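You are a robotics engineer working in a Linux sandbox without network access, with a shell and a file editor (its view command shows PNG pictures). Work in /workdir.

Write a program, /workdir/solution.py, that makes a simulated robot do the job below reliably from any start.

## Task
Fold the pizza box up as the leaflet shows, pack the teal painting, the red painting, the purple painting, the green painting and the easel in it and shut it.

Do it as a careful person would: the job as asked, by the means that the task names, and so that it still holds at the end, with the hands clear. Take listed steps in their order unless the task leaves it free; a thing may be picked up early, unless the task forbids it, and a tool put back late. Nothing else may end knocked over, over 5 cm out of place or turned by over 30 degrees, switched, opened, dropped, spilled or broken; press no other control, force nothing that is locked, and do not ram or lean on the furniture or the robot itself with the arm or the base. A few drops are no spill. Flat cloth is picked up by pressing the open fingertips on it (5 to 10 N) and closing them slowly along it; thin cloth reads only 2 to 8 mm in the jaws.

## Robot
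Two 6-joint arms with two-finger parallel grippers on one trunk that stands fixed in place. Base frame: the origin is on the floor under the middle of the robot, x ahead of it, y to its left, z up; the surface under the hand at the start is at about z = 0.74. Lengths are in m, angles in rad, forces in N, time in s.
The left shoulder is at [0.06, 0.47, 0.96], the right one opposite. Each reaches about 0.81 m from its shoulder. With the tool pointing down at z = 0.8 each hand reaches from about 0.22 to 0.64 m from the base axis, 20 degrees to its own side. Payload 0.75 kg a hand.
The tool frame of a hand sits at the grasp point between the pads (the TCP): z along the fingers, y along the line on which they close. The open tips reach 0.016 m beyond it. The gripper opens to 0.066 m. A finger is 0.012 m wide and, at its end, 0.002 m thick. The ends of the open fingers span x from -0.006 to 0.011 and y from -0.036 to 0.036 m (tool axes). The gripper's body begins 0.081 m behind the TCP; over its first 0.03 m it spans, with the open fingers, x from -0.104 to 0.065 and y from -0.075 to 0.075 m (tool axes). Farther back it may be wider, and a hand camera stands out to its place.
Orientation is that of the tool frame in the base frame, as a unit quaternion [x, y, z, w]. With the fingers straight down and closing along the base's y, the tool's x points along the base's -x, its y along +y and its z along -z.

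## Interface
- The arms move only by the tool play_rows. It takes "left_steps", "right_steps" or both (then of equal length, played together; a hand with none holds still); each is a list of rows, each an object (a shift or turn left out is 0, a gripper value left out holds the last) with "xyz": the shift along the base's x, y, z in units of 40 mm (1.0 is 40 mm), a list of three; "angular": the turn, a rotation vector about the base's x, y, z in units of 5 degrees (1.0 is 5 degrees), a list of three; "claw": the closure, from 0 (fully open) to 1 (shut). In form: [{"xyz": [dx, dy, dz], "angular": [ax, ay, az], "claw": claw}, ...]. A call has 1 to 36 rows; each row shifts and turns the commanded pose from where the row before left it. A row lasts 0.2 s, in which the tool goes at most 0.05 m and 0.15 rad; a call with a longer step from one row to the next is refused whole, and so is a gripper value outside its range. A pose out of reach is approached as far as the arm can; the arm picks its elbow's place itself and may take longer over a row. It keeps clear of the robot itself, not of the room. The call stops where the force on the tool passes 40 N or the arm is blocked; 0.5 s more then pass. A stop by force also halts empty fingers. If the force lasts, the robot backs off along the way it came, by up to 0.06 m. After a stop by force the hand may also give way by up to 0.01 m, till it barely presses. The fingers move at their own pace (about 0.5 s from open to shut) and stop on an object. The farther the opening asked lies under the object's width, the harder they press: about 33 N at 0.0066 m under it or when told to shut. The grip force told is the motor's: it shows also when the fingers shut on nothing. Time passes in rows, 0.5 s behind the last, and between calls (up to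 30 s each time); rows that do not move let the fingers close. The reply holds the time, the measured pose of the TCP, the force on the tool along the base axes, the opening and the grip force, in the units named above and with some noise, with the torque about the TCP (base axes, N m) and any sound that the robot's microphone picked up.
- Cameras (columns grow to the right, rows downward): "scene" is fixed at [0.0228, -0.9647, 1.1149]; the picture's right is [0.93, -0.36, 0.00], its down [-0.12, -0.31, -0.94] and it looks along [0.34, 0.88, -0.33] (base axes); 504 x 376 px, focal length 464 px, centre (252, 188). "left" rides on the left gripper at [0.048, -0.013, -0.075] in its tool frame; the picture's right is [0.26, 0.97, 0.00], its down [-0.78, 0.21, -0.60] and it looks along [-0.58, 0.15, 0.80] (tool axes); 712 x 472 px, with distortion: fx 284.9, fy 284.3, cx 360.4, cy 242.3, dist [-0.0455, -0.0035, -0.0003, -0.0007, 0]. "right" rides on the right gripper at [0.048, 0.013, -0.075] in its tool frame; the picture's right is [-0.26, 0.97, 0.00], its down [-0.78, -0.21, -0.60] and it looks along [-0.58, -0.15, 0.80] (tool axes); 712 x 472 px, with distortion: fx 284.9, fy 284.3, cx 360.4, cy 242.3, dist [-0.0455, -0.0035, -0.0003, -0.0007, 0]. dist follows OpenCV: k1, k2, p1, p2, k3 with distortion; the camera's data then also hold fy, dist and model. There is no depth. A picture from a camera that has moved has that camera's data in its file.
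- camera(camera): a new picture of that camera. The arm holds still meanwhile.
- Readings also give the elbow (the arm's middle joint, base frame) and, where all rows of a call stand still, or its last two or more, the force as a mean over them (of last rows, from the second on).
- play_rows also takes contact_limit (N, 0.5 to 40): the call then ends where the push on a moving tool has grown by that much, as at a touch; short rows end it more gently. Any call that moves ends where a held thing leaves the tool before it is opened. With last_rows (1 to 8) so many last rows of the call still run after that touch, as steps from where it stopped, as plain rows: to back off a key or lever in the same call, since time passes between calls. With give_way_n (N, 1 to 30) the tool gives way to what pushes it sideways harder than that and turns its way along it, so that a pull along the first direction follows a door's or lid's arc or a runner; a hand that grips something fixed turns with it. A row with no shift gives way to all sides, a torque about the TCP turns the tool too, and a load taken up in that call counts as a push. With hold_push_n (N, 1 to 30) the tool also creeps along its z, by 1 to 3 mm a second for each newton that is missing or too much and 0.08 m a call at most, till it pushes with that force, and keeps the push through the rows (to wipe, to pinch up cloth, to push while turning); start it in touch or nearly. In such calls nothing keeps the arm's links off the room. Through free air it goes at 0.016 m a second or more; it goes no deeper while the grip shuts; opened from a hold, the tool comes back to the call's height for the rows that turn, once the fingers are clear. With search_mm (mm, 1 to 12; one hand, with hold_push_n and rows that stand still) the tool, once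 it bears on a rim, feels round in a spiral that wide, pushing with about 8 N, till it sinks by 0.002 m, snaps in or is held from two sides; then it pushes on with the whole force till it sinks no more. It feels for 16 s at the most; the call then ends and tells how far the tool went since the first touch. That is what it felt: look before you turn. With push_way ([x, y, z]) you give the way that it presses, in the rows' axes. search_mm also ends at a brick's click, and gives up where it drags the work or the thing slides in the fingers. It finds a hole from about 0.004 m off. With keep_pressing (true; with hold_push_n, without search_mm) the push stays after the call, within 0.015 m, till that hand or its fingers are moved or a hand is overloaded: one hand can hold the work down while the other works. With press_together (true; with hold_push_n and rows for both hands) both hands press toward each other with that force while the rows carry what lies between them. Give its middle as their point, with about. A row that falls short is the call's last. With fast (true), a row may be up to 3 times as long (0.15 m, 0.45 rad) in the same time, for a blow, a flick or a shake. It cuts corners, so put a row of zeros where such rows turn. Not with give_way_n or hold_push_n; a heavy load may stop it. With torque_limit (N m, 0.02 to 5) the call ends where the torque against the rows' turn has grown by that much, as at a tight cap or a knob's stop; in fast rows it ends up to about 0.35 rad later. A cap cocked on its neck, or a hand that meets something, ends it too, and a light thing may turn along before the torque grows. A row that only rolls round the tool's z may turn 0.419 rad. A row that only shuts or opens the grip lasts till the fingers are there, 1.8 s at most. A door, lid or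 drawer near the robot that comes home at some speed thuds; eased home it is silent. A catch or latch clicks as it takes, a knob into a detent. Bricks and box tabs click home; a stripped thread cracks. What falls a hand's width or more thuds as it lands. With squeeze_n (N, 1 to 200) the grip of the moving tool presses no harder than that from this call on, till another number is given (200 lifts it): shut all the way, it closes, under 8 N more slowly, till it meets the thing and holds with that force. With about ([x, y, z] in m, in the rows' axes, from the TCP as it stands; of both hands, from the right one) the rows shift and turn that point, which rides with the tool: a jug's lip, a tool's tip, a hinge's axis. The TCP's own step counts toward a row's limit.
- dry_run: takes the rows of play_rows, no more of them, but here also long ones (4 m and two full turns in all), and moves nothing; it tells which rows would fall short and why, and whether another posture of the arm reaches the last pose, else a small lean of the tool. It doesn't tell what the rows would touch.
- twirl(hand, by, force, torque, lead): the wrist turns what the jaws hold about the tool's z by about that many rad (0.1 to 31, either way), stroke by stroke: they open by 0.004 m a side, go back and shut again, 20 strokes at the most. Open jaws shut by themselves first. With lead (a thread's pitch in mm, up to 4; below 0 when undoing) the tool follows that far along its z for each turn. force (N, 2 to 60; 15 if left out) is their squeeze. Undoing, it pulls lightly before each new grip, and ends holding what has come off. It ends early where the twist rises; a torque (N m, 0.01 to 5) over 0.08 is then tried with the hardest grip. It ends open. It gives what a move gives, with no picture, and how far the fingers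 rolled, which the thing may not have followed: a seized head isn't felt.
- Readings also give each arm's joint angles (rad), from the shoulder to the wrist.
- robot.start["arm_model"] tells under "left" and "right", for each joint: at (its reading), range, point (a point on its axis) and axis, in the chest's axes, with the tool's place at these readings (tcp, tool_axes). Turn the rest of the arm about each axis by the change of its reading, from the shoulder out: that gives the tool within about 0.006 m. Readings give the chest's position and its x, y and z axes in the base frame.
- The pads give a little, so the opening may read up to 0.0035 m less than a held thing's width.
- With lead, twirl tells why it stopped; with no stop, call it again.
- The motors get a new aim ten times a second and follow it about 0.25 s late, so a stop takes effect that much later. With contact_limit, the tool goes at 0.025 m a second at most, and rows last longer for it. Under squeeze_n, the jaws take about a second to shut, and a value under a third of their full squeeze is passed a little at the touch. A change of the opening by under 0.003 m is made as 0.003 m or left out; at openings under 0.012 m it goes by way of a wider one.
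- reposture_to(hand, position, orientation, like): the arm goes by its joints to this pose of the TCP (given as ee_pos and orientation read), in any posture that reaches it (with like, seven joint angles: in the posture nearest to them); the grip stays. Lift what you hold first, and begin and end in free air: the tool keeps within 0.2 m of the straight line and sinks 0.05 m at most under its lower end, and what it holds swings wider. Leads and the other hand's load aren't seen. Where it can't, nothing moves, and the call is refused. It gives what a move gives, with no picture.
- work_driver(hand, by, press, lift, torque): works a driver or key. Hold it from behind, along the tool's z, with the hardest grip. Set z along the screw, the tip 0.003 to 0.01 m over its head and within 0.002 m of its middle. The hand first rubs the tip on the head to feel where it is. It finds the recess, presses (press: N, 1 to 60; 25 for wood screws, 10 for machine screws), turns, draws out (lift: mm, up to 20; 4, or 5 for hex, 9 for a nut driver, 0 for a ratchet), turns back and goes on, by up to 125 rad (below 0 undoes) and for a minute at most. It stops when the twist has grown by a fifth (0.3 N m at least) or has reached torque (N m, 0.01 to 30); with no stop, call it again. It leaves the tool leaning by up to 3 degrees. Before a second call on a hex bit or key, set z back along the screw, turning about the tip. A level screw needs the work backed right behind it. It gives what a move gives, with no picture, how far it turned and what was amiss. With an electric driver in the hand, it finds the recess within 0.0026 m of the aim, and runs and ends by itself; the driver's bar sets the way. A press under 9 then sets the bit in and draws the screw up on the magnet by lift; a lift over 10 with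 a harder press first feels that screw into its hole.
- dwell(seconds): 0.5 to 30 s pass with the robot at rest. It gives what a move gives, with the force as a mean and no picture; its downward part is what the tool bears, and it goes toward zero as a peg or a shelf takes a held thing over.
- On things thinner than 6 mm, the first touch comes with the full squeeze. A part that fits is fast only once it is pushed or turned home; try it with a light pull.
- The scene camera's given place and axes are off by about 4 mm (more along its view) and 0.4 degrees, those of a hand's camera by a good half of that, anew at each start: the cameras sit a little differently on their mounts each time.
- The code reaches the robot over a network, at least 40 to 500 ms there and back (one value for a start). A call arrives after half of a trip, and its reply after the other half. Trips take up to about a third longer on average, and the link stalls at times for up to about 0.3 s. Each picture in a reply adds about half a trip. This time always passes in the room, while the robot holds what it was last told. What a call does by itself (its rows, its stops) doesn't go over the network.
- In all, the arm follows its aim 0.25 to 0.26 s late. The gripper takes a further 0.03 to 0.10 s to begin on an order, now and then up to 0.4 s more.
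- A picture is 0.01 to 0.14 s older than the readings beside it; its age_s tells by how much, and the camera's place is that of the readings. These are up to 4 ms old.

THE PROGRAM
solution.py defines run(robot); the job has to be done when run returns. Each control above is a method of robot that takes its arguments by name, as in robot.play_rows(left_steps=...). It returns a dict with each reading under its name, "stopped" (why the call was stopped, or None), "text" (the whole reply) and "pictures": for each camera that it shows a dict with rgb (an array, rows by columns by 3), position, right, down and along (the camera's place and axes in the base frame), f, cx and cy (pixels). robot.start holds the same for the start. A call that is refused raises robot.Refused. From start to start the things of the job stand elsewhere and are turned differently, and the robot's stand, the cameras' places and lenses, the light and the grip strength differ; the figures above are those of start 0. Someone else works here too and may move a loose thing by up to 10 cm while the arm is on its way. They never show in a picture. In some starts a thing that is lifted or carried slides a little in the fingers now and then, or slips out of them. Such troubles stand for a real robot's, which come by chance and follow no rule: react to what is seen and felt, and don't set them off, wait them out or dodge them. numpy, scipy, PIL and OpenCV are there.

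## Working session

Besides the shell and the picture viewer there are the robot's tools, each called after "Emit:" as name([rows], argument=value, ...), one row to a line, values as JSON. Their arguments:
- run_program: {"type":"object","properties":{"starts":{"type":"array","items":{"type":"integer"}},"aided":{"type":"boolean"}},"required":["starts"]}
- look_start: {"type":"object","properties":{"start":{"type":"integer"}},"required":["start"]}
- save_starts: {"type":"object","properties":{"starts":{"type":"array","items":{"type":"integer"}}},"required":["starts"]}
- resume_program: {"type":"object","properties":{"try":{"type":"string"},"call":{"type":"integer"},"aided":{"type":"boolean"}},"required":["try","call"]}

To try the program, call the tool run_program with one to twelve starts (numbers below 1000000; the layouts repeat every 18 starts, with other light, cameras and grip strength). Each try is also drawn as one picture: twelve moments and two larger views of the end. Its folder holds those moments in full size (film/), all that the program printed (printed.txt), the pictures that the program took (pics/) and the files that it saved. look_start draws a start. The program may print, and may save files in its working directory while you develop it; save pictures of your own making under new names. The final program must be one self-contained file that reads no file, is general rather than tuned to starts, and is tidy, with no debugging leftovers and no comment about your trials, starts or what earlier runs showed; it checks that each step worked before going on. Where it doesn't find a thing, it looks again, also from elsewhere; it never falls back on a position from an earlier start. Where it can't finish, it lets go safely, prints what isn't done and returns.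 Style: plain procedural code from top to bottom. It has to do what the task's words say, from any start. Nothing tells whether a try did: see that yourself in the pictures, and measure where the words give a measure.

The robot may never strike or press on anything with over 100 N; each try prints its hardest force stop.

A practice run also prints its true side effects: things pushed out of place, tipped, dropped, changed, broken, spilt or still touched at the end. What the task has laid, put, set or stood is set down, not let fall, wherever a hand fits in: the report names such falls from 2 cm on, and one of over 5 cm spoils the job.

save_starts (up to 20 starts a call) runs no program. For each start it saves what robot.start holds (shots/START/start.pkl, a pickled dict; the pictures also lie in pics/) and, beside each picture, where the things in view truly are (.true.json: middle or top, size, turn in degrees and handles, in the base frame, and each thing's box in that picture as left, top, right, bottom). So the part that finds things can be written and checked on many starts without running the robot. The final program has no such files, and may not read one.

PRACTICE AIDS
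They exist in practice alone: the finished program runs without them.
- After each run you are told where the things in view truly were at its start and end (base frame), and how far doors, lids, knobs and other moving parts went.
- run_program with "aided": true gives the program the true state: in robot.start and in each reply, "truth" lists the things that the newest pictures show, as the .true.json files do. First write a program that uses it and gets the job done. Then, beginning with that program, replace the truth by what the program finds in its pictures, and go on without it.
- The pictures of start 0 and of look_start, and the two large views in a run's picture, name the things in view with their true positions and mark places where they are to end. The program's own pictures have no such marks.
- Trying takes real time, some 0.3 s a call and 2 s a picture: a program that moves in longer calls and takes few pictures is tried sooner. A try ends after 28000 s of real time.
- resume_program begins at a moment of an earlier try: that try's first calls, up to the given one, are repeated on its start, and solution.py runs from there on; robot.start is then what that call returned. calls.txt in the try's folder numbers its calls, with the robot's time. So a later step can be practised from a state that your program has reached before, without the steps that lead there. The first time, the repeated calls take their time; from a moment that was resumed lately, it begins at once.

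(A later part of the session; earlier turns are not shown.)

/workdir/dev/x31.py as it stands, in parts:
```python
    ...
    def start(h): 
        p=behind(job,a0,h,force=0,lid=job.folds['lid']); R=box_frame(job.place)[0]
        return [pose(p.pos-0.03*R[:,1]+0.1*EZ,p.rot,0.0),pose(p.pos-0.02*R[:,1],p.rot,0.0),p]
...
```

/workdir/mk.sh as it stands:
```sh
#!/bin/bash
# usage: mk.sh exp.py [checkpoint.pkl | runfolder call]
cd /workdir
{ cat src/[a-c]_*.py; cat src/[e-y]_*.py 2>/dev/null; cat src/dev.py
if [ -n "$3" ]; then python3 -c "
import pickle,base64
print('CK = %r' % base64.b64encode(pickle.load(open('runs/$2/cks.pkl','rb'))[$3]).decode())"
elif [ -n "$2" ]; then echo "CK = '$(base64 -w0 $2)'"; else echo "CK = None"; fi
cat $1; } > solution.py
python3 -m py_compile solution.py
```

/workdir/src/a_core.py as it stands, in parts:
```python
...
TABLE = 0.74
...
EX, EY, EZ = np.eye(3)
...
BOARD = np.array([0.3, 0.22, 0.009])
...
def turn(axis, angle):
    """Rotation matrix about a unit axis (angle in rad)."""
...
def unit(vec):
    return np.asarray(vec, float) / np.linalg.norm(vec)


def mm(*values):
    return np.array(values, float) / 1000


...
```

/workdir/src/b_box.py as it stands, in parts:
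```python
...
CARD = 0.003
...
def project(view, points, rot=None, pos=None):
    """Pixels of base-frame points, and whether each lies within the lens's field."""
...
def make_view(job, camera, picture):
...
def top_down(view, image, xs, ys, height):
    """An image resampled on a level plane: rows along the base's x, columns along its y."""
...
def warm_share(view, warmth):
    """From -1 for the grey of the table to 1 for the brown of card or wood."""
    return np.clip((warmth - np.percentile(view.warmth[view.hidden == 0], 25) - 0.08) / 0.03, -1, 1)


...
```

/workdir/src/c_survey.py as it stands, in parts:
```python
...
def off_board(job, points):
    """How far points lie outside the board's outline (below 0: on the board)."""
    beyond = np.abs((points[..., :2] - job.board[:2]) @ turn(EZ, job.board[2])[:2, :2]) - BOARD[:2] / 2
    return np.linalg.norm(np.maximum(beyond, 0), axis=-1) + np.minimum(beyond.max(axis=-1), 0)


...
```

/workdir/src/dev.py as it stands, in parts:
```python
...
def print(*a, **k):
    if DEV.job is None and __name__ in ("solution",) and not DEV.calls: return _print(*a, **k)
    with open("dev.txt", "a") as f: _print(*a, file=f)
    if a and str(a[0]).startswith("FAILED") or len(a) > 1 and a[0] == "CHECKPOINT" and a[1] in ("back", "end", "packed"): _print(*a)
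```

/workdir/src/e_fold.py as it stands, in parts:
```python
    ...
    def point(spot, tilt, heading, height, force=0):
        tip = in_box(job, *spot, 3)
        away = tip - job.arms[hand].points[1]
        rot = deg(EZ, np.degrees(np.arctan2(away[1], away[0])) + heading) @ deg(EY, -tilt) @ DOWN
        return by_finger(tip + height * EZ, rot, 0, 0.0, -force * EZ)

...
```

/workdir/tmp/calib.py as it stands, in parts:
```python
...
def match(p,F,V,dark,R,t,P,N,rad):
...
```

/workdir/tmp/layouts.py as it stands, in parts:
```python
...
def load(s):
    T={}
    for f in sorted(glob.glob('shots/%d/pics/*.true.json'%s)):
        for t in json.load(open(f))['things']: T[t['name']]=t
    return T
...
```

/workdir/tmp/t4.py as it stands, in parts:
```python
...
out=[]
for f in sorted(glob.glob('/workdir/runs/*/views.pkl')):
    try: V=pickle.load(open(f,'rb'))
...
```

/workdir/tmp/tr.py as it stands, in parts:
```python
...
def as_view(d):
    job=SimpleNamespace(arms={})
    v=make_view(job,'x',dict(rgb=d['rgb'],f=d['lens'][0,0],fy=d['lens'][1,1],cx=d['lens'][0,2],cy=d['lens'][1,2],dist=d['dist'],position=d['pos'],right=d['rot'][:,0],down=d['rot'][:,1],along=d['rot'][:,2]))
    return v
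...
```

```bash
cd /workdir; cat src/f_hem.py src/g_lid.py; cat dev/y1.py dev/y2.py dev/x37.py
```

```text
# ---------------------------------------------------------------- the front wall

def on_inner(front, top, inner, reach):
    """(y, z) in the box frame of a point on the inner wall's outer face, reach from its crease."""
    angles = np.cumsum([front, top, inner])
    return (mm(91.5, 1.5) + WIDTHS["front"] * ray(angles[0]) + WIDTHS["top"] * ray(angles[1]) + reach * ray(angles[2])
            + CARD / 2 * ray(angles[2] - 90))


def from_front(job, hold, tip, opening=0.0, force=(0, 0), lean=42, along=0):
    """The left hand's pose, leaning out over the front wall, with the lower fingertip at (y, z) in the box frame."""
    box_rot = box_frame(job.place)[0]
    return by_finger(in_box(job, along, *(1000 * tip)), across(box_rot[:, 1], EZ, -lean, *hold), hold[0], opening,
                     box_rot @ np.r_[0, force])


def fingertip(job, hand, finger):
    """(y, z) in the box frame of a fingertip's inner edge."""
    pos, rot = true_pose(job.arms[hand])
    box_rot, origin = box_frame(job.place)
    return (box_rot.T @ (pos + tip_lever(rot, finger, job.arms[hand].opening) - origin))[1:]


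def scoop(job, lean):
    """The left hand's way in, and its path from there, on which the lower finger swings the front wall upright.
    While that wall lies on the table, the finger gets under the inner wall, close to their crease."""
    def point(angle, radius, force=0.0):
        return from_front(job, (1, 0), mm(91.5, 1.5) + radius * ray(angle), JAW, force * ray(angle + 90), lean, -40)

    lying = job.folds["front"] < 18
    first = 5 + job.folds["front"] if lying else max(job.folds["front"] - 25, 10)
    radii, last = ((0.064, 0.058), 99) if lying else ((0.042, 0.036), 90)
    under, out = point(first, radii[0]), box_frame(job.place)[0][:, 1]
    way = [pose(under.pos + ahead * out + up * EZ, under.rot, JAW) for ahead, up in ((0.06, 0.07), (0.04, 0.024), (0.015, 0.006), (0, 0))]
    return way, [point(angle, np.interp(angle, [15, 60], radii), np.interp(angle, [first, first + 25], [0, 4]))
                 for angle in np.r_[np.arange(first, last, 3), last, last]]


def lay(job, lean):
    """The left hand's main poses as its upper finger lays the inner wall over the ears, while the lower one
    keeps the front wall upright."""
    def point(y, z, opening, force, pitch):
        return from_front(job, (1, pitch), mm(y, z) + opening * ray(-lean), opening, force, lean, -68)

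    wide, narrow = mm(38, 28) / ray(lean)[0]
    return [point(175, 64, wide, (0, 0), 0), point(120, 64, wide, (-1, 0), -4), point(80, 63, wide, (-5, -2), -10),
            point(56, 60, wide, (-4, -6), -10), point(65, 50, narrow, (-4, -8), -10), point(65, 46, narrow, (-3, -10), -10)]


def lay_over(job):
    """While the right hand holds the floor down, the left one creases the front wall, lays the inner wall over the ears
    and keeps it there. Tells if its fingertips have come to rest on those two walls."""
    room, lean = roomiest((41, 45, 49), lambda lean: min(ease_of(job.arms["left"], lay(job, lean)),
                                                         ease_of(job.arms["left"], scoop(job, lean)[1][::8])))
    print("scoop", lean, room)
    way, path = scoop(job, lean)
    hold_down(job, "right", [(-10, -35)], 22, (20,))
    swing(job, "left", way[0])
    move(job, "left", *way[1:], step=0.012)
    say2(job, "start", "left")
    play(job, {"left": path}, free=False)
    say2(job, "scooped", "left")
    move(job, "left", *[from_front(job, (1, 0), mm(y, z), JAW, lean=lean, along=x) for x, y, z in ((-40, 125, 64), (-50, 215, 66))],
         lay(job, lean)[0], step=0.008)
    say2(job, "back", "left")
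    for p in lay(job, lean)[1:]:
        move(job, "left", p, step=0.003, free=False)
        say2(job, "over", "left")
    lift_off(job, "right", 0.09)
    return 0.036 < fingertip(job, "left", -1)[1] < 0.068


def straddle(job, angle, gap, press, height=0.0):
    """The right hand's pose with one fingertip on the inner wall, which has turned by angle in all, and the other
    finger before the front wall. At first the hand leans away from the left one."""
    lean, pitch = (np.interp(angle, [185, 205, 230], values) for values in ((-12, -3, 10), (20, 20, 8)))
    tip = on_inner(90, 90, angle - 180, 0.036)
    stand, span = stance(job, "front", 48, 0, (1, pitch)), mm(93, 50) - tip
    stand.tip = in_box(job, 48, *(1000 * tip))
    opening = max(span @ ray(lean) - 0.087 * max(span @ ray(lean + 90), 0), span[0] / ray(lean)[0]) + gap
    return at(stand, lean, min(opening, JAW), press, height=height)


def back_off(job, hand):
    """Draws a hand back along its fingers, and a little up."""
    pos, rot = true_pose(job.arms[hand])
    move(job, hand, pose(pos + 0.005 * EZ - 0.004 * rot[:, 2], rot), pose(pos + 0.01 * EZ - 0.09 * rot[:, 2], rot), step=0.012)


def slide_tabs_in(job):
    """With the two walls shut in its jaws, the right hand slides down along them, which takes the tabs into their slots."""
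    arm = job.arms["right"]
    play(job, {"right": with_jaws([straddle(job, 270, 0, 8)] * 5, 0)}, free=False, squeeze_n=200)
    say2(job, "shut")
    pos, rot = true_pose(arm)
    for squeeze, press in ((9, 8), (9, 14), (9, 20), (12, 25)):
        if job.clicked or fingertip(job, "right", -1)[1] < 0.008:
            break
        pos[2] = true_pose(arm)[0][2]
        play(job, {"right": [pose(pos, rot, 0.0, np.r_[-press * EZ, 0, 0, 0])] * 5}, free=False, squeeze_n=squeeze)
        say2(job, "slide %d" % press)


def squeeze_wall(job):
    """The right hand takes the inner wall over from the left, and draws it against the front wall."""
    def turning(first, last, gaps, press):
        return {"right": [straddle(job, angle, np.interp(angle, [first, last - 5], gaps), min(angle - 182, press))
                          for angle in np.r_[np.arange(first, last, 2.5), last, last]]}

    arm = job.arms["right"]
    swing(job, "right", straddle(job, 185, 0.016, 0, 0.045))
    move(job, "right", straddle(job, 185, 0.016, 0, 0.008), step=0.012)
    done = play(job, turning(185, 205, (0.016, 0), 8), free=False, squeeze_n=25)
    say2(job, "205")
    back_off(job, "left")
    done = done and play(job, turning(205, 271, (-0.002, -0.002), 8), free=False)
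    say2(job, "271")
    if done and 0.007 < arm.opening < 0.024 and fingertip(job, "right", -1)[1] < 0.032:
        slide_tabs_in(job)
    pos, rot = true_pose(arm)
    pos, inward = pos + 0.003 * EZ, -box_frame(job.place)[0][:, 1]
    play(job, {"right": [pose(pos, rot, min(arm.opening + wider, JAW)) for wider in (0.005, 0.011, 0.017, 0.017)]}, free=False, squeeze_n=200)
    if not job.clicked:
        move(job, "right", pose(pos + 0.02 * EZ + 0.005 * inward, rot, JAW), pose(pos + 0.06 * EZ + 0.02 * inward, rot, JAW), step=0.006)
    lift_off(job, "right")


def press_tabs(job, along):
    """Presses on the top of the front wall, so that the tabs go all the way into their slots."""
    def point(height, force=0):
        rot = box_frame(job.place)[0] @ deg(EY, -15) @ deg(EZ, 90) @ DOWN
        return by_finger(in_box(job, along, 86, 52) + height * EZ, rot, 0, 0.0, -force * EZ)

    swing(job, "right", point(0.04))
    move(job, "right", point(0.006), step=0.012)
    settle(job, "right", point(0.006))
    for force in (10, 19, 24, 28):
        done = move(job, "right", point(0, force), step=0.004, free=False)
        say2(job, "tabs %d" % force)
        if not done or job.arms["right"].force[2] > 27 or abs(fingertip(job, "right", 0)[1] - 0.052) > 0.006:
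            break
    lift_off(job, "right", 0.05)


def locate_front(job, states, spread):
    """Measures the box, and how its front wall, the wall's top and the inner wall rest, from these first guesses."""
    hover = at(stance(job, "front", 0, 0.0, (1, 0)), 0, JAW, height=0.11)
    locate(job, hover, [dict(zip(("front", "top", "inner"), state)) for state in states], dict(front=spread, top=spread))


def fold_front(job):
    """The front wall up, and its top and the inner wall rolled over the ears until the tabs sit in their slots."""
    home, sprung = (90, 82, 98), [(0, 32, 1), (10, 60, 2), (30, 45, 3), (50, 45, 10), (51, 52, 58)]
    if job.folds["top"] < 25:
        raise_flap(job, "top", 0, 31, folding_place(job))
        checkpoint(job, "top")
    job.clicked = False
    for _ in range(5):
        bring_box(job, clear_of_board(job, (0.372, -0.235, 0), 0.18))
        locate_front(job, [[job.folds[name] for name in ("front", "top", "inner")]], 2)
        if lay_over(job):
            job.folds.update(front=90.0, top=65.0, inner=30.0)
            squeeze_wall(job)
        else:
            back_off(job, "left")
        park(job, "left")
        locate_front(job, [home] if job.clicked else [home] + sprung, 0.5 if job.clicked else 10)
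        for along in (0, 50, -50):
            if job.folds["front"] > 75:
                press_tabs(job, along)
            if job.clicked:
                job.folds.update(dict.fromkeys(("front", "top", "inner", "far side", "near side", "far front ear", "near front ear"), 89.5))
                return
        if job.folds["front"] > 75:
            locate_front(job, sprung[3:], 5)
    raise Failed("the tabs did not click into their slots")


# ---------------------------------------------------------------- the lid

def fold_wings(job):
    """The lid's two wings up, a little past upright so that they will pass inside the walls, and its flap half way."""
    for name, along, target, x, yaw in (("far wing", -225, 94, 0.375, -3), ("near wing", -225, 94, 0.385, 4), ("flap", 0, 48, 0.385, 4)):
        place = clear_of_board(job, (x, -0.18, np.radians(yaw)), 0.1)
        bring_box(job, place)
        raise_flap(job, name, along, target, place)
        checkpoint(job, name)


def on_lid(back, lid, reach, inside=0.0):
    """(y, z) in the box frame of a point of the lid, reach from its crease."""
    return mm(-91.5, 1.5) + 0.0481 * ray(180 - back) + reach * ray(180 - back - lid) + inside * ray(90 - back - lid)


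def shared(angle):
    """How the back wall's crease and the lid's share a turn of the lid."""
    lid = max(min(angle / 3, 13), angle - 89)
    return angle - lid, lid


def lift_lid(job, end):
    """Pinches the lid's flap and lifts the lid, so that it stays far enough off the table to get behind it."""
    out, flap = -box_frame(job.place)[0][:, 1], job.folds["flap"]

    def grip(angle, hold, opening, reach=0.018):
        point = on_lid(*shared(angle), 0.174) + reach * ray(180 - angle - flap)
        return by_finger(in_box(job, 0, *(1000 * point)), across(out, EZ, flap - 90 + 0.95 * angle, *hold), 0, opening)

    start = job.folds["back"] + job.folds["lid"]
    hold, room = best_hold(job, lambda hold: [grip(start, hold, 0, 0.08)] + [grip(a, hold, 0) for a in np.linspace(start, end, 5)],
                           other=balls_now(job, "left"))
    swing(job, "right", grip(start, hold, 0.03, 0.08))
    move(job, "right", grip(start, hold, 0.03), step=0.012)
    play(job, {"right": [grip(start, hold, 0)] * 8}, free=False, squeeze_n=25)
    play(job, {"right": [grip(a, hold, 0) for a in np.arange(start + 2, end + 1, 2)]}, free=False)
    take_reply(job, job.robot.dwell(seconds=3))
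    say2(job, "lifted")
    play(job, {"right": [grip(a, hold, 0) for a in np.arange(end, 29, -3)]}, free=False)
    play(job, {"right": [grip(30, hold, 0.04)] * 3}, free=False, squeeze_n=200)
    move(job, "right", grip(30, hold, 0.04, 0.08), step=0.012)


def behind_lid(job, angle, hold, back_off=0.02, push=2.0, opening=0.0, folds=None):
    """The pose with the right hand's front fingertip on the lid's outer face, back_off from its end.
    While the lid is low, the lid's end rides on the finger's slope instead."""
    rot = box_frame(job.place)[0]
    lean = np.interp(angle, [64, 110, 160], [50, 22, 15])
    tip = on_lid(*(folds or shared(angle)), 0.1755, -CARD / 2) - back_off * ray(min(180 - angle, 66 + lean)) - mm(2, 0)
    return by_finger(in_box(job, 0, *(1000 * tip)), across(-rot[:, 1], EZ, -lean, *hold), -hold[0], opening,
                     push * rot @ np.r_[0, ray(90 - angle)])


def get_behind_lid(job, hold):
    back = -box_frame(job.place)[0][:, 1]
    point = behind_lid(job, job.folds["back"] + job.folds["lid"], hold, push=0, folds=(job.folds["back"], job.folds["lid"]))
    swing(job, "right", pose(point.pos + 0.05 * back + 0.1 * EZ, point.rot, 0.0))
    move(job, "right", pose(point.pos + 0.035 * back, point.rot, 0.0), point, step=0.012)


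def bend_lid(job):
    """Pushes the lid upright from behind, and eases it back."""
    start = job.folds["back"] + job.folds["lid"]
    hold = best_hold(job, lambda hold: [behind_lid(job, angle, hold) for angle in np.linspace(start, 99, 6)],
                     other=balls_now(job, "left"))[0]
    get_behind_lid(job, hold)
    play(job, {"right": [behind_lid(job, angle, hold) for angle in np.arange(start + 2, 100, 2)]}, free=False)
    take_reply(job, job.robot.dwell(seconds=3))
    say2(job, "upright")
    play(job, {"right": [behind_lid(job, angle, hold, push=0) for angle in np.arange(98, 30, -3)]}, free=False)
    pos, rot = true_pose(job.arms["right"])
    move(job, "right", pose(pos - 0.04 * box_frame(job.place)[0][:, 1] + 0.03 * EZ, rot, 0.0))


def locate_lid(job, angles):
    """Measures the box and the angle at which its lid rests, from these first guesses."""
    overview(job, [dict(back=min(angle - 2, 57), lid=max(angle - 57, 2)) for angle in angles], dict(back=10, lid=3, flap=4))
    return job.folds["back"] + job.folds["lid"]


def packing_place(job):
    return clear_of_board(job, (0.35, -0.185, 0), 0.1)


def crease_back(job):
    """Creases the back wall while the left hand can still hold the empty floor down; the lid then stays half open."""
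    bring_box(job, packing_place(job))
    for _ in range(5):
        angle = locate_lid(job, (2, 25, 40))
        if angle > 33:
            return
        park(job, "right")
        hold_down(job, "left", [(-30, 15), (-55, 15)], 15, (30, 35, 40))
        if angle < 18:
            lift_lid(job, 74)
        else:
            bend_lid(job)
        lift_off(job, "left", 0.1)
        park(job, "left")
    raise Failed("the lid could not be raised")


def astride(job, hold, angle, forward, down):
    """The right hand's pose with one fingertip behind the back wall and the other on the lid, which stands at an angle."""
    box_rot, lean = box_frame(job.place)[0], 42.5 - 0.88 * (angle - 150)
    rot, force = across(-box_rot[:, 1], EZ, -lean, *hold), down * box_rot @ np.r_[0, ray(90 - angle)]
    point = by_finger(in_box(job, 0, -94, 34), rot, hold[0], 0.063, forward * box_rot[:, 1])
    point.wrench = point.wrench + np.r_[force, np.cross(tip_lever(rot, -hold[0], 0.063), force)]
    return point


def on_flap(angle, flap):
    """(y, z) of the point of the flap's outer face where the finger pushes it, the lid standing at an angle."""
    return on_lid(86, angle - 86, 0.174) + 0.023 * ray(180 - angle - flap) - CARD / 2 * ray(90 - angle - flap)


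def push_lid_over(job):
    """The right hand gets behind the lid and pushes it over, coming down to its hinge; returns its hold."""
    def point(angle, hold):
        back_off = np.interp(angle, [85, 130, 148], [0.02, 0.07, 0.125])
        return behind_lid(job, angle, hold, back_off, 0.28 / (0.1755 - back_off), np.interp(angle, [100, 140], [0, 0.063]))

    start = job.folds["back"] + job.folds["lid"]
    hold, room = best_hold(job, lambda hold: [point(angle, hold) for angle in np.linspace(start, 148, 9)]
                           + [astride(job, hold, angle, 0, 0) for angle in (150, 180)], other=balls_now(job, "left"))
    print("push", hold, room)
    get_behind_lid(job, hold)
    play(job, {"right": [point(angle, hold) for angle in np.r_[np.arange(start + 1, 130, 1.5), 130:149]]}, free=False)
    move(job, "right", astride(job, hold, 150, 1, 6), step=0.005, free=False)
    return hold


def tuck_flap(job, left, right):
    """The left hand takes the lid by its corner, bends the flap in against the right hand, and leads it into the box."""
    rest, heel, lead = job.folds["flap"], fingertip(job, "right", right[0])[0], np.zeros(2)
    pos, rot = true_pose(job.arms["left"])
    ready = from_front(job, left, on_flap(150, rest) + mm(8, 12), 0.031)
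    move(job, "left", pose(pos + 0.003 * EZ, rot, 0.0), from_front(job, left, mm(135, 70)),
         from_front(job, left, mm(135, 150), 0.031), ready, step=0.012)
    settle(job, "left", ready); tell(job, "ready", left, right)
    stages = np.array([(148, rest - 4), (155, rest + 4), (158, 82), (160, 96), (162, 102), (167, 102), (172, 101), (173, 100)])
    for last, stage in zip(stages, stages[1:]):
        paths, shift = {"left": [], "right": []}, [fingertip(job, "right", right[0])[0] - heel, 0]
        for angle, flap in np.vstack([np.linspace(last, stage, 3 + int(np.abs((stage - last) / [1, 3]).max()))[1:], stage]):
            push = 9 * np.clip((flap - rest) / 40, 0, 1)
            paths["left"].append(from_front(job, left, on_flap(angle, flap) + shift + lead, 0.031, push * ray(90 - angle - flap) - [0, 1.5]))
            paths["right"].append(astride(job, right, 150, 1 + 0.7 * push, np.interp(angle, [150, 160], [6, 2])))
        play(job, paths, free=False)
        miss = on_flap(*stage) + [fingertip(job, "right", right[0])[0] - heel, 0] - fingertip(job, "left", left[0])
        lead = np.clip(lead + 0.6 * miss, -0.012, 0.012)
        tell(job, "%d/%d" % tuple(stage), left, right)
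    play(job, {"right": [astride(job, right, angle, 5, np.interp(angle, [160, 174], [2, 9])) for angle in range(152, 178, 2)]},
         free=False)
    tell(job, "held", left, right)
    tip = fingertip(job, "left", left[0])
    play(job, {"left": path_through(job, "left", [from_front(job, left, tip + mm(*step), 0.036) for step in ((12, 4), (24, 14))], 0.004),
               "right": [astride(job, right, *stage) for stage in np.linspace((176, 5, 9), (180, 1, 12), 5)]}, free=False)
    tell(job, "let go", left, right)
    job.place = job.place + np.r_[box_frame(job.place)[0][:2, 1] * (fingertip(job, "right", right[0])[0] - heel + 0.003), 0]
    move(job, "left", from_front(job, left, mm(100, 110), 0.036), from_front(job, left, mm(62, 100)), step=0.012)
    move(job, "left", from_front(job, left, mm(62, 70), 0, (0, -4)), from_front(job, left, mm(62, 53), 0, (0, -14)), step=0.004, free=False)
    tell(job, "pressed", left, right)


def shut_box(job):
    left, room = best_hold(job, lambda hold: [from_front(job, hold, mm(*tip)) for tip in ((135, 150), (60, 100), (60, 50))], hand="left")
    print("left", left, room)
    swing(job, "left", from_front(job, left, mm(84, 130)))
    move(job, "left", from_front(job, left, mm(84, 57)), step=0.012)
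    settle(job, "left", from_front(job, left, mm(84, 57)))
    move(job, "left", from_front(job, left, mm(84, 52)), from_front(job, left, mm(84, 52), 0, (-2, -16)), step=0.004, free=False)
    say2(job, "anchor", "left")
    right = push_lid_over(job)
    tuck_flap(job, left, right)
    pos, rot = true_pose(job.arms["right"])
    back = -box_frame(job.place)[0][:, 1]
    move(job, "right", pose(pos + 0.01 * back + 0.005 * EZ, rot, JAW), pose(pos + 0.03 * back + 0.08 * EZ, rot, JAW), step=0.012)
    take_reply(job, job.robot.dwell(seconds=3))
    lift_off(job, "left", 0.1)
    tell(job, "off", left, right)
def experiment(job):
    DEV.max_stops=8; t0=time.time()
    survey(job); look(job,'scene'); set_gauge(job); checkpoint(job,'cal')
    print('gauge',(job.gauge[1]-job.gauge[0])*[1e3,1e3,57.3],'matches',[m.view.camera[0] for _,m in job.matches],'cpu %.0f'%time.process_time(), DEV.truth.get('mini painting board'))
    fold_sides(job); checkpoint(job,'sides')
    fold_ears(job); checkpoint(job,'ears')
    fold_front(job); checkpoint(job,'front')
    fold_wings(job); crease_back(job); checkpoint(job,'back')
def experiment(job):
    DEV.max_stops=0; fold_front(job); checkpoint(job,'front')
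def experiment(job):
    DEV.max_stops=0; look(job,'scene')
    job.place, job.folds = gauged(job)
    shut_box(job); take_reply(job, job.robot.dwell(seconds=10)); look(job,'scene'); say2(job,'end')
```

View /workdir/start0/pics/000_left.png

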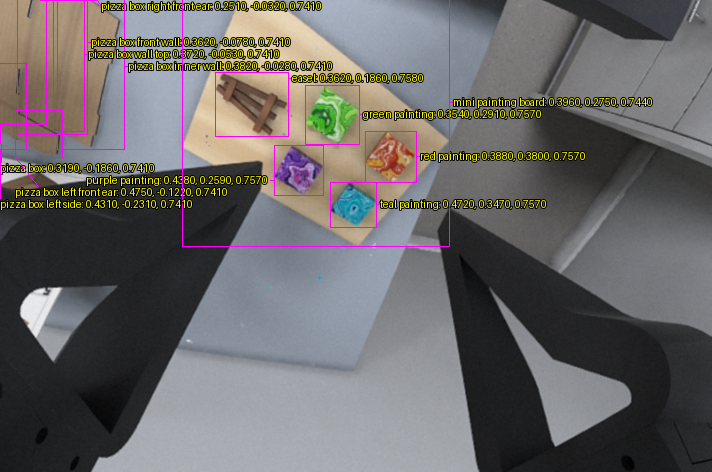

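```bash
cd /workdir; ls shots | head -30; ls shots/0 shots/0/pics; cat shots/0/pics/*left*.true.json | python3 -c "
import json,sys
d=json.load(sys.stdin)
for t in (d if isinstance(d,list) else d.get('things',d)):
    if 'pizza' not in t['name']: print(t)
"; ls runs | tail -12; cat tmp/off.py tmp/tr.py tmp/col.py; nproc
```

```text
0
1
10
11
12
13
14
15
16
17
2
3
4
5
6
7
8
9
shots/0:
pics
start.pkl

shots/0/pics:
000_left.json
000_left.png
000_left.true.json
000_right.json
000_right.png
000_right.true.json
000_scene.json
000_scene.png
000_scene.true.json
{'name': 'teal painting', 'centre': [0.472, 0.347, 0.757], 'size': [0.05, 0.05, 0.016], 'yaw': 159.0, 'tilt': 0, 'foot_top_z': [0.749, 0.765], 'box': [330, 182, 376, 227]}
{'name': 'red painting', 'centre': [0.388, 0.38, 0.757], 'size': [0.05, 0.05, 0.016], 'yaw': 160.0, 'tilt': 0, 'foot_top_z': [0.749, 0.765], 'box': [365, 131, 416, 182]}
{'name': 'purple painting', 'centre': [0.438, 0.259, 0.757], 'size': [0.05, 0.05, 0.016], 'yaw': 157.0, 'tilt': 0, 'foot_top_z': [0.749, 0.765], 'box': [274, 145, 323, 195]}
{'name': 'green painting', 'centre': [0.354, 0.291, 0.757], 'size': [0.05, 0.05, 0.016], 'yaw': 161.0, 'tilt': 0, 'foot_top_z': [0.749, 0.765], 'box': [305, 85, 359, 144]}
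{'name': 'easel', 'centre': [0.362, 0.186, 0.758], 'size': [0.052, 0.08, 0.018], 'yaw': 159.0, 'tilt': 0, 'foot_top_z': [0.749, 0.767], 'box': [215, 72, 288, 136]}
{'name': 'mini painting board', 'centre': [0.396, 0.275, 0.744], 'size': [0.22, 0.3, 0.009], 'yaw': 159.0, 'tilt': 0, 'foot_top_z': [0.74, 0.749], 'box': [182, -20, 449, 246]}
083_start0
084_start0
085_start0
086_start0
087_start0
088_start0
089_start0
090_start0
091_start0
092_start0
093_start11
093_start6
import sys,pickle
sys.path.insert(0,'/workdir')
from solution import *
def ck(run,call):
    d=pickle.loads(pickle.load(open('/workdir/runs/%s/cks.pkl'%run,'rb'))[call])
    return SimpleNamespace(**d[0])
import sys,glob,time
sys.path.insert(0,'/workdir')
from solution import *
def as_view(d):
    job=SimpleNamespace(arms={})
    v=make_view(job,'x',dict(rgb=d['rgb'],f=d['lens'][0,0],fy=d['lens'][1,1],cx=d['lens'][0,2],cy=d['lens'][1,2],dist=d['dist'],position=d['pos'],right=d['rot'][:,0],down=d['rot'][:,1],along=d['rot'][:,2]))
    return v
def draw(v,place,folds):
    im=v.rgb[...,::-1].copy(); ch,px,n=silhouette(v,stacked_frames(place,folds)); off,found=find_edges(v,px,n,3)
    for p,o,f in zip(px,off,found): cv2.circle(im,tuple(np.round(p).astype(int)),1,(0,255,0) if f and abs(o)<1.3 else (0,0,255),-1)
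    return im
if __name__=='__main__':
  rng=np.random.default_rng(0); ims=[]
  for run in sys.argv[1:]:
    for d in pickle.load(open(glob.glob('/workdir/runs/%s*/views.pkl'%run)[0],'rb')):
        if 'true' not in d: continue
        v=as_view(d); tp,tf=d['true']; pf=d['folds']
        name=max(CREASES,key=lambda n:abs(tf[n]-pf[n]))
        if abs(tf[name]-pf[name])<1: name='far side'
        t0=time.time(); p0=tp+rng.normal(size=3)*[0.008,0.008,0.04]
        fits=[fit_box([v],p0,{**tf,name:a},{name:25},(32,16,8,4,3)) for a in (5,30,55,80)]
        f=max(fits,key=lambda f:f.score)
        print(run,d['call'],name,'%.0f -> %.0f'%(tf[name],f.folds[name]),'err',(f.place-tp)*[1e3,1e3,57.3],'doubt',f.doubt*[1e3,1e3,57.3,1],f.count,'%.2f'%f.share,[(round(g.folds[name]),round(g.score)) for g in fits],'%.1fs'%(time.time()-t0))
        ims.append(draw(v,f.place,f.folds))
  ims=ims[::max(len(ims)//6,1)][:6]
  cv2.imwrite('a.png',np.vstack([np.hstack(ims[i:i+2]) for i in range(0,len(ims)-1,2)]))
from tr import *
import json
np.set_printoptions(precision=2)
def feat(rgb):
    s=cv2.GaussianBlur(rgb.astype(np.float32),(0,0),0.7)+6
    return np.log(s[...,0]/s[...,1]),np.log(s[...,1]/s[...,2]),s.max(2)
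tiles=[]
for s in range(18):
    for cam in ('left','right'):
        rgb=cv2.imread('/workdir/shots/%d/pics/000_%s.png'%(s,cam))[...,::-1]
        d=json.load(open('/workdir/shots/%d/pics/000_%s.true.json'%(s,cam))); T={t['name']:t for t in (d if isinstance(d,list) else d['things'])}
        a,b,v=feat(rgb); out=[]
        def crop(n,m=0):
            l,t,r,bt=T[n]['box']; return (slice(max(t-m,0),max(bt+m,0)),slice(max(l-m,0),max(r+m,0)))
        grey=(np.abs(a)<0.2)&(b<0.02)&(v>100)
        out.append('tab %.2f %.2f %.0f'%(np.median(a[grey]),np.median(b[grey]),np.median(v[grey])))
        if 'easel' in T:
            c=crop('easel',12); k=(a[c]>0.05)&(v[c]>40)
            if k.sum()>1500:
                dark=k&(v[c]<0.62*np.percentile(v[c][k],80)); light=k&(v[c]>np.percentile(v[c][k],50))
                if dark.sum()>150: out.append('easel %s %s %s | board %.2f %.2f %.0f'%(np.percentile(a[c][dark],[25,75]),np.percentile(b[c][dark],[25,75]),np.percentile(v[c][dark],[25,90]).round(),np.median(a[c][light]),np.median(b[c][light]),np.median(v[c][light])))
        if 'pizza box' in T:
            c=crop('pizza box'); k=(a[c]>0.1)&(b[c]>0.1)&(v[c]>60)
            if k.sum()>2000: out.append('card %s %s %s'%(np.percentile(a[c][k],[50,95]),np.percentile(b[c][k],[50,95]),np.percentile(v[c][k],[5,50]).round()))
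        if len(out)>1 and (s%2==0 or 'easel' in out[1]): print(s,cam[0],' | '.join(out))
        if 'red painting' in T and len(tiles)<16:
            im=rgb[crop('red painting',10)]
            if min(im.shape[:2])>45: tiles.append(cv2.resize(im[...,::-1],(160,160),interpolation=cv2.INTER_CUBIC))
while len(tiles)%8: tiles.append(tiles[0]*0)
cv2.imwrite('a.png',np.vstack([np.hstack(tiles[i:i+8]) for i in range(0,len(tiles),8)]))
2
```

```bash
cd /workdir; cat > src/h_find.py <<'EOF'


# ---------------------------------------------------------------- finding the paintings and the easel

def bar(a, b, width, low, high):
    """The corners of a level bar from a to b (mm)."""
    aside = width / 2 * unit([a[1] - b[1], b[0] - a[0]])
    return np.array([[*(end + side * aside), z] for end in np.array([a, b]) for side in (-1, 1) for z in (low, high)]) / 1000


def painting(hues, slot):
    return SimpleNamespace(bars=[bar((0, -25), (0, 25), 50, 0, 16)], hues=hues, period=90, grip=0.0, slot=slot)


# Each thing: its shape, its hues, the turn after which it looks the same, where along its y it is gripped
# across its x, and its place in the box (mm).
THINGS = {"teal painting": painting((160, 212), (57, -35)), "red painting": painting((-25, 30), (0, -35)),
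          "purple painting": painting((250, 325), (-57, -35)), "green painting": painting((70, 155), (-48, 31)),
          "easel": SimpleNamespace(bars=[bar((-20, -42), (-7, 38), 6, 4, 10), bar((20, -42), (7, 38), 6, 4, 10),
                                         bar((-26, -22), (26, -22), 9, 10, 18), bar((-13, 22), (13, 22), 8, 10, 14),
                                         bar((0, -38), (0, 32), 6, 0, 5)], hues=None, period=360, grip=-0.022, slot=(35, 31))}


def evidence(view, name):
    """From 0 to 1 for each pixel: how much it has a thing's colour."""
    redness = np.log((view.smooth[..., 0] + 6) / (view.smooth[..., 1] + 6))
    if THINGS[name].hues is None:
        grey = np.percentile(redness[view.hidden == 0], 15)
        wood = np.median(np.r_[redness[warm_share(view, view.warmth) > 0], [grey + 0.2] * 9000])
        return np.clip((redness - wood - 0.04) / 0.07, 0, 1) * np.clip((wood + 0.45 - redness) / 0.1, 0, 1)
    hue, saturation, value = cv2.split(cv2.cvtColor(view.smooth / 255, cv2.COLOR_RGB2HSV))
    low, high = THINGS[name].hues
    strength = (redness - 0.36) / 0.15 if low < 0 else (saturation - 0.27) / 0.13
    return (np.clip(strength, 0, 1) * ((hue - low) % 360 < high - low) * (value > 0.15)).astype(np.float32)


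def match_thing(view, name, colour, near, reach, cell, yaws):
    """The best match of a thing's outline, as seen at near (x, y, height of its foot), within reach of there:
    score, x, y and yaw."""
    half, steps = int(0.075 / cell), np.arange(-int(reach / cell) - int(0.075 / cell), int(reach / cell) + int(0.075 / cell) + 1)
    level, eye = near[2] + 0.012, view.pos - near - 0.012 * EZ
    votes, seen = top_down(view, colour, near[0] + cell * steps, near[1] + cell * steps, level)
    if THINGS[name].hues:
        votes = cv2.morphologyEx(votes * seen, cv2.MORPH_CLOSE, np.ones((1 + 2 * int(0.004 / cell),) * 2))
    votes, best = (seen * (votes - 0.25) / 0.75).astype(np.float32), (-np.inf,)
    for yaw in yaws:
        shape = np.zeros((2 * half + 1,) * 2, np.uint8)
        for corners in THINGS[name].bars:
            corners = corners @ turn(EZ, yaw).T - 0.012 * EZ
            flat = eye[:2] + (corners[:, :2] - eye[:2]) * eye[2] / (eye[2] - corners[:, 2:])
            cv2.fillConvexPoly(shape, cv2.convexHull(np.round(16 * (flat[:, ::-1] / cell + half)).astype(np.int32)), 1, shift=4)
        around = cv2.dilate(shape, np.ones((1 + 2 * int(0.007 / cell),) * 2)) - shape
        score = (cv2.matchTemplate(votes, shape.astype(np.float32), cv2.TM_CCORR)
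                 - cv2.matchTemplate(np.maximum(votes, 0), around.astype(np.float32), cv2.TM_CCORR)) / shape.sum()
        spot = np.unravel_index(score.argmax(), score.shape)
        best = max(best, (score.max(), *(near[:2] + cell * steps[half + np.array(spot)]), yaw))
    return best


def box_coordinates(job, point):
    """x and y of a point in the box frame, in mm."""
    return 1000 * (np.asarray(point)[:2] - job.place[:2]) @ turn(EZ, job.place[2])[:2, :2]


def support(job, point):
    """The point below this one on the board, the box's floor or the table."""
    height = BOARD[2] if off_board(job, np.asarray(point)) < 0 else CARD if np.abs(box_coordinates(job, point)).max() < 96 else 0
    return np.r_[point[:2], TABLE + height]


def find_thing(job, view, name, near, reach):
    """Where a picture shows a thing within reach of a point: its foot and yaw, and the score of the match."""
    colour, period = evidence(view, name).astype(np.float32), THINGS[name].period
    _, x, y, yaw = match_thing(view, name, colour, np.r_[near[:2], TABLE + 0.006], reach, 0.003, np.radians(np.arange(0, period, 10)))
    yaws = np.radians(np.arange(0, period, 6))
    for reach, cell in ((0.02, 0.0015), (0.005, 0.0007)):
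        foot = support(job, (x, y))
        score, x, y, yaw = match_thing(view, name, colour, foot, reach, cell, yaws)
        yaws = yaw + np.radians(np.arange(-6, 7))
    return SimpleNamespace(foot=np.r_[x, y, foot[2]], yaw=yaw, score=score)
EOF
cat > tmp/fi.py <<'EOF'
from tr import *
import json
def overlay(im,v,name,f):
    for c in THINGS[name].bars:
        px=project(v,c@turn(EZ,f.yaw).T+f.foot)[0]
        cv2.polylines(im,[cv2.convexHull(np.round(px*16).astype(np.int32))],True,(255,255,255) if f.score>0.3 else (0,0,255),1,cv2.LINE_AA,4)
if __name__=='__main__':
  tiles=[]
  for s in range(18):
    st=pickle.load(open('/workdir/shots/%d/start.pkl'%s,'rb'))
    for cam in ('left','right'):
        v=make_view(SimpleNamespace(arms={}),'x',st['pictures'][cam])
        d=json.load(open('/workdir/shots/%d/pics/000_%s.true.json'%(s,cam))); T={t['name']:t for t in (d if isinstance(d,list) else d['things'])}
        job=SimpleNamespace(board=np.array([0.45,0.2,0]),place=np.array([9,9,0.]))
        out=[]; t0=time.time()
        for n in THINGS:
            f=find_thing(job,v,n,np.array([0.45,0.15]),0.3)
            px=project(v,f.foot+0.008*EZ)[0]
            if n in T and 'box' in T[n]:
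                l,t,r,b=T[n]['box']; e=np.hypot(px[0]-(l+r)/2,px[1]-(t+b)/2); hid=v.hidden[max(t,0):max(b,1),max(l,0):max(r,1)].mean()
                out.append('%s %.2f e%.0f y%.0f h%.1f'%(n[:2],f.score,e,(np.degrees(f.yaw)-T[n]['yaw']+45)%90-45,hid))
            else: out.append('%s (%.2f)'%(n[:2],f.score))
        print(s,cam[0],' | '.join(out),'%.1fs'%(time.time()-t0))
EOF
./mk.sh dev/y1.py; cd tmp; python3 fi.py
```

```text
0 l te 0.87 e1 y4 h0.0 | re 0.44 e1 y-11 h0.0 | pu 0.67 e1 y-1 h0.0 | gr 0.86 e2 y0 h0.0 | ea 0.75 e4 y-0 h0.0 0.7s
0 r te (0.00) | re 0.25 e7 y-2 h0.0 | pu (0.00) | gr 0.69 e2 y-7 h0.0 | ea 0.44 e11 y-1 h0.1 0.7s
1 l te 0.86 e1 y-6 h0.0 | re 0.53 e0 y-1 h0.0 | pu 0.65 e0 y-7 h0.0 | gr 0.92 e1 y-4 h0.0 | ea 0.74 e5 y-4 h0.0 0.8s
1 r te (0.00) | re 0.00 e99 y-37 h0.0 | pu (0.00) | gr 0.82 e2 y2 h0.0 | ea 0.79 e6 y1 h0.0 0.8s
2 l te 0.79 e1 y-5 h0.0 | re 0.24 e0 y3 h0.0 | pu 0.31 e8 y0 h0.2 | gr 0.79 e2 y1 h0.0 | ea 0.81 e4 y1 h0.0 0.8s
2 r te 0.51 e3 y-5 h0.3 | re (0.00) | pu (0.00) | gr (0.00) | ea (0.00) 0.8s
3 l te 0.86 e2 y6 h0.0 | re 0.72 e2 y5 h0.0 | pu 0.74 e2 y2 h0.0 | gr 0.86 e2 y4 h0.0 | ea 0.77 e5 y3 h0.0 0.8s
3 r te 0.05 e18 y8 h0.4 | re 0.60 e1 y-9 h0.0 | pu (0.00) | gr 0.83 e1 y-2 h0.0 | ea 0.25 e125 y11 h0.1 0.7s
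4 l te 0.76 e4 y-2 h0.0 | re 0.00 e326 y11 h0.0 | pu 0.72 e2 y-3 h0.0 | gr 0.80 e2 y-3 h0.0 | ea 0.63 e18 y-3 h0.0 0.7s
4 r te (0.00) | re (0.25) | pu 0.00 e92 y18 h0.1 | gr 0.90 e1 y0 h0.0 | ea 0.41 e1 y18 h0.0 0.7s
5 l te 0.78 e3 y7 h0.0 | re 0.48 e3 y3 h0.2 | pu 0.62 e2 y11 h0.0 | gr 0.35 e12 y2 h0.3 | ea 0.80 e6 y1 h0.0 0.8s
5 r te 0.00 e168 y-39 h0.1 | re 0.59 e3 y0 h0.0 | pu 0.08 e20 y-12 h0.6 | gr 0.54 e4 y-7 h0.2 | ea (0.20) 0.8s
6 l te 0.71 e1 y-3 h0.0 | re 0.33 e5 y14 h0.0 | pu 0.55 e2 y2 h0.0 | gr 0.90 e0 y-2 h0.0 | ea 0.74 e1 y-4 h0.0 0.6s
6 r te 0.00 e214 y-17 h0.0 | re 0.33 e2 y-6 h0.0 | pu 0.47 e4 y-15 h0.1 | gr 0.84 e1 y-5 h0.0 | ea 0.78 e7 y-5 h0.0 0.6s
7 l te 0.89 e2 y0 h0.0 | re 0.24 e3 y-2 h0.0 | pu 0.57 e2 y-11 h0.0 | gr 0.87 e1 y0 h0.0 | ea 0.77 e7 y-1 h0.0 0.8s
7 r te 0.00 e274 y37 h0.0 | re 0.00 e306 y-45 h0.0 | pu 0.52 e3 y6 h0.1 | gr 0.91 e2 y5 h0.0 | ea 0.71 e9 y3 h0.0 0.7s
8 l te (0.00) | re (0.00) | pu (0.00) | gr (0.00) | ea (0.00) 0.7s
8 r te (0.00) | re (0.00) | pu (0.00) | gr 0.87 e2 y-7 h0.1 | ea 0.75 e6 y-5 h0.0 0.7s
9 l te 0.80 e2 y3 h0.0 | re 0.40 e1 y1 h0.0 | pu 0.59 e2 y9 h0.0 | gr 0.89 e1 y-2 h0.0 | ea 0.78 e5 y-2 h0.0 0.6s
9 r te 0.66 e2 y-12 h0.2 | re 0.45 e2 y-29 h0.1 | pu (0.00) | gr (0.00) | ea (0.25) 1.1s
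10 l te 0.95 e1 y2 h0.0 | re 0.69 e2 y4 h0.0 | pu 0.72 e2 y-1 h0.0 | gr 0.92 e1 y3 h0.0 | ea 0.81 e2 y3 h0.0 1.0s
10 r te (0.00) | re 0.00 e231 y-8 h0.0 | pu (0.00) | gr (0.00) | ea (0.07) 1.0s
11 l te 0.77 e1 y4 h0.0 | re 0.46 e1 y5 h0.0 | pu 0.53 e2 y8 h0.0 | gr 0.64 e7 y3 h0.1 | ea 0.74 e6 y4 h0.0 1.0s
11 r te 0.82 e2 y1 h0.1 | re 0.50 e5 y15 h0.0 | pu 0.66 e2 y4 h0.0 | gr 0.26 e14 y0 h0.2 | ea 0.37 e41 y-10 h0.2 0.7s
12 l te 0.00 e243 y-28 h0.0 | re 0.58 e4 y6 h0.0 | pu 0.56 e3 y-2 h0.0 | gr 0.90 e1 y-2 h0.0 | ea 0.74 e7 y-1 h0.0 0.7s
12 r te 0.73 e3 y3 h0.0 | re 0.46 e3 y7 h0.0 | pu 0.58 e1 y4 h0.0 | gr 0.86 e2 y2 h0.0 | ea 0.67 e4 y4 h0.0 0.7s
13 l te 0.83 e2 y-1 h0.0 | re 0.26 e3 y-31 h0.0 | pu 0.72 e2 y0 h0.0 | gr 0.79 e2 y-4 h0.0 | ea 0.75 e4 y-5 h0.2 0.7s
13 r te (0.00) | re (0.00) | pu (0.00) | gr (0.00) | ea 0.05 e27 y-4 h0.0 0.7s
14 l te 0.00 e398 y20 h0.0 | re (0.00) | pu (0.00) | gr (0.00) | ea (0.00) 0.8s
14 r te 0.56 e1 y-12 h0.0 | re 0.36 e1 y-17 h0.0 | pu (0.00) | gr (0.00) | ea (0.21) 0.8s
15 l te (0.00) | re (0.00) | pu (0.00) | gr (0.00) | ea (0.00) 0.8s
15 r te 0.18 e17 y-2 h0.2 | re (0.00) | pu 0.61 e2 y-6 h0.0 | gr (0.00) | ea 0.42 e68 y-16 h0.2 0.8s
16 l te 0.79 e1 y-5 h0.0 | re 0.11 e14 y15 h0.3 | pu 0.53 e0 y-5 h0.0 | gr 0.84 e1 y-2 h0.0 | ea 0.78 e2 y0 h0.0 0.7s
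16 r te 0.75 e2 y-5 h0.1 | re 0.16 e18 y29 h0.1 | pu (0.00) | gr (0.00) | ea 0.50 e6 y-1 h0.0 0.6s
17 l te 0.92 e2 y-3 h0.0 | re 0.30 e2 y-1 h0.0 | pu 0.64 e2 y2 h0.0 | gr 0.90 e1 y-4 h0.0 | ea 0.80 e5 y-4 h0.0 0.7s
17 r te 0.60 e1 y-13 h0.0 | re 0.44 e3 y-22 h0.0 | pu 0.18 e15 y21 h0.1 | gr 0.05 e19 y11 h0.2 | ea (0.19) 0.7s
```

```bash
cd /workdir/tmp; cat > fi2.py <<'EOF'
from fi import *
import os
tiles=[]
for run in sorted(glob.glob('/workdir/runs/*/views.pkl'))[::-1]:
    ds=[d for d in pickle.load(open(run,'rb')) if d['camera']=='left' and 'red painting' in d['fresh'] and d['pos'][2]>1.05 and d['pos'][1]>0]
    if ds and len(tiles)<6:
        d=ds[-1]; v=as_view(d); print(run,d['call'],d['pos'])
        row=[]
        for n in THINGS:
            if n not in d['truth']: row.append(np.zeros((240,120,3),np.uint8)); continue
            c=np.array(d['truth'][n]['centre']); xs=c[0]+np.arange(-60,60)*0.001; ys=c[1]+np.arange(-60,60)*0.001
            a=top_down(v,v.rgb,xs,ys,c[2])[0][...,::-1]; e=top_down(v,evidence(v,n).astype(np.float32),xs,ys,c[2])[0]
            row.append(np.vstack([a,np.repeat((e*255).astype(np.uint8)[...,None],3,2)]))
        tiles.append(np.hstack(row))
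while len(tiles)%2: tiles.append(tiles[0]*0)
cv2.imwrite('a.png',np.vstack([np.hstack(tiles[i:i+2]) for i in range(0,len(tiles),2)]))
EOF
python3 fi2.py
```

```text
/workdir/runs/093_start6/views.pkl 40 [0.4 0.3 1.1]
/workdir/runs/093_start11/views.pkl 36 [0.4 0.3 1.1]
/workdir/runs/082_start6/views.pkl 40 [0.4 0.3 1.1]
/workdir/runs/082_start11/views.pkl 36 [0.4 0.3 1.1]
/workdir/runs/082_start0/views.pkl 39 [0.4 0.3 1.1]
/workdir/runs/081_start6/views.pkl 40 [0.4 0.3 1.1]Traceback (most recent call last):
  File "/workdir/tmp/fi2.py", line 5, in <module>
    ds=[d for d in pickle.load(open(run,'rb')) if d['camera']=='left' and 'red painting' in d['fresh'] and d['pos'][2]>1.05 and d['pos'][1]>0]
                                                  ~^^^^^^^^^^
TypeError: tuple indices must be integers or slices, not str
```

View /workdir/tmp/a.png

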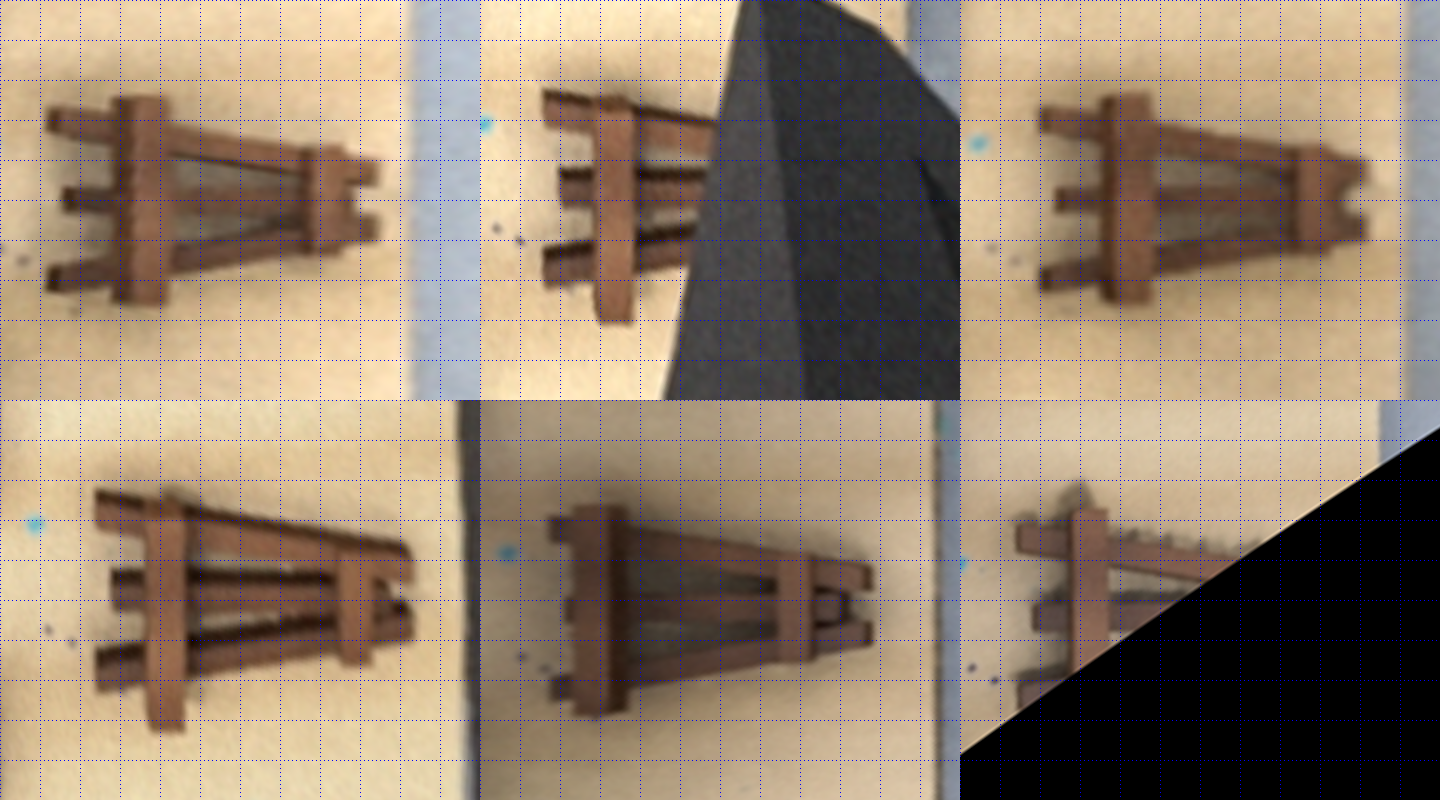

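```bash
cd /workdir/tmp; cat > fi2.py <<'EOF'
from fi import *
tiles=[]
for s in (0,2,3,6,7,9,11,13,16,17):
    st=pickle.load(open('/workdir/shots/%d/start.pkl'%s,'rb')); v=make_view(SimpleNamespace(arms={}),'x',st['pictures']['left'])
    d=json.load(open('/workdir/shots/%d/pics/000_left.true.json'%s)); T={t['name']:t for t in (d if isinstance(d,list) else d['things'])}
    row=[]
    for n in ('red painting','purple painting','teal painting','easel'):
        l,t,r,b=T[n]['box']; c=((l+r)/2,(t+b)/2); w=int(max(r-l,b-t)*1.3)
        a=cv2.resize(cv2.getRectSubPix(v.rgb[...,::-1].copy(),(w,w),c),(140,140),interpolation=cv2.INTER_CUBIC)
        e=cv2.resize(cv2.getRectSubPix(evidence(v,n).astype(np.float32),(w,w),c),(140,140))
        row.append(np.vstack([a,np.repeat((e*255).astype(np.uint8)[...,None],3,2)]))
    tiles.append(np.vstack(row))
cv2.imwrite('a.png',np.hstack(tiles))
EOF
python3 fi2.py
```

```text
(no output)
```

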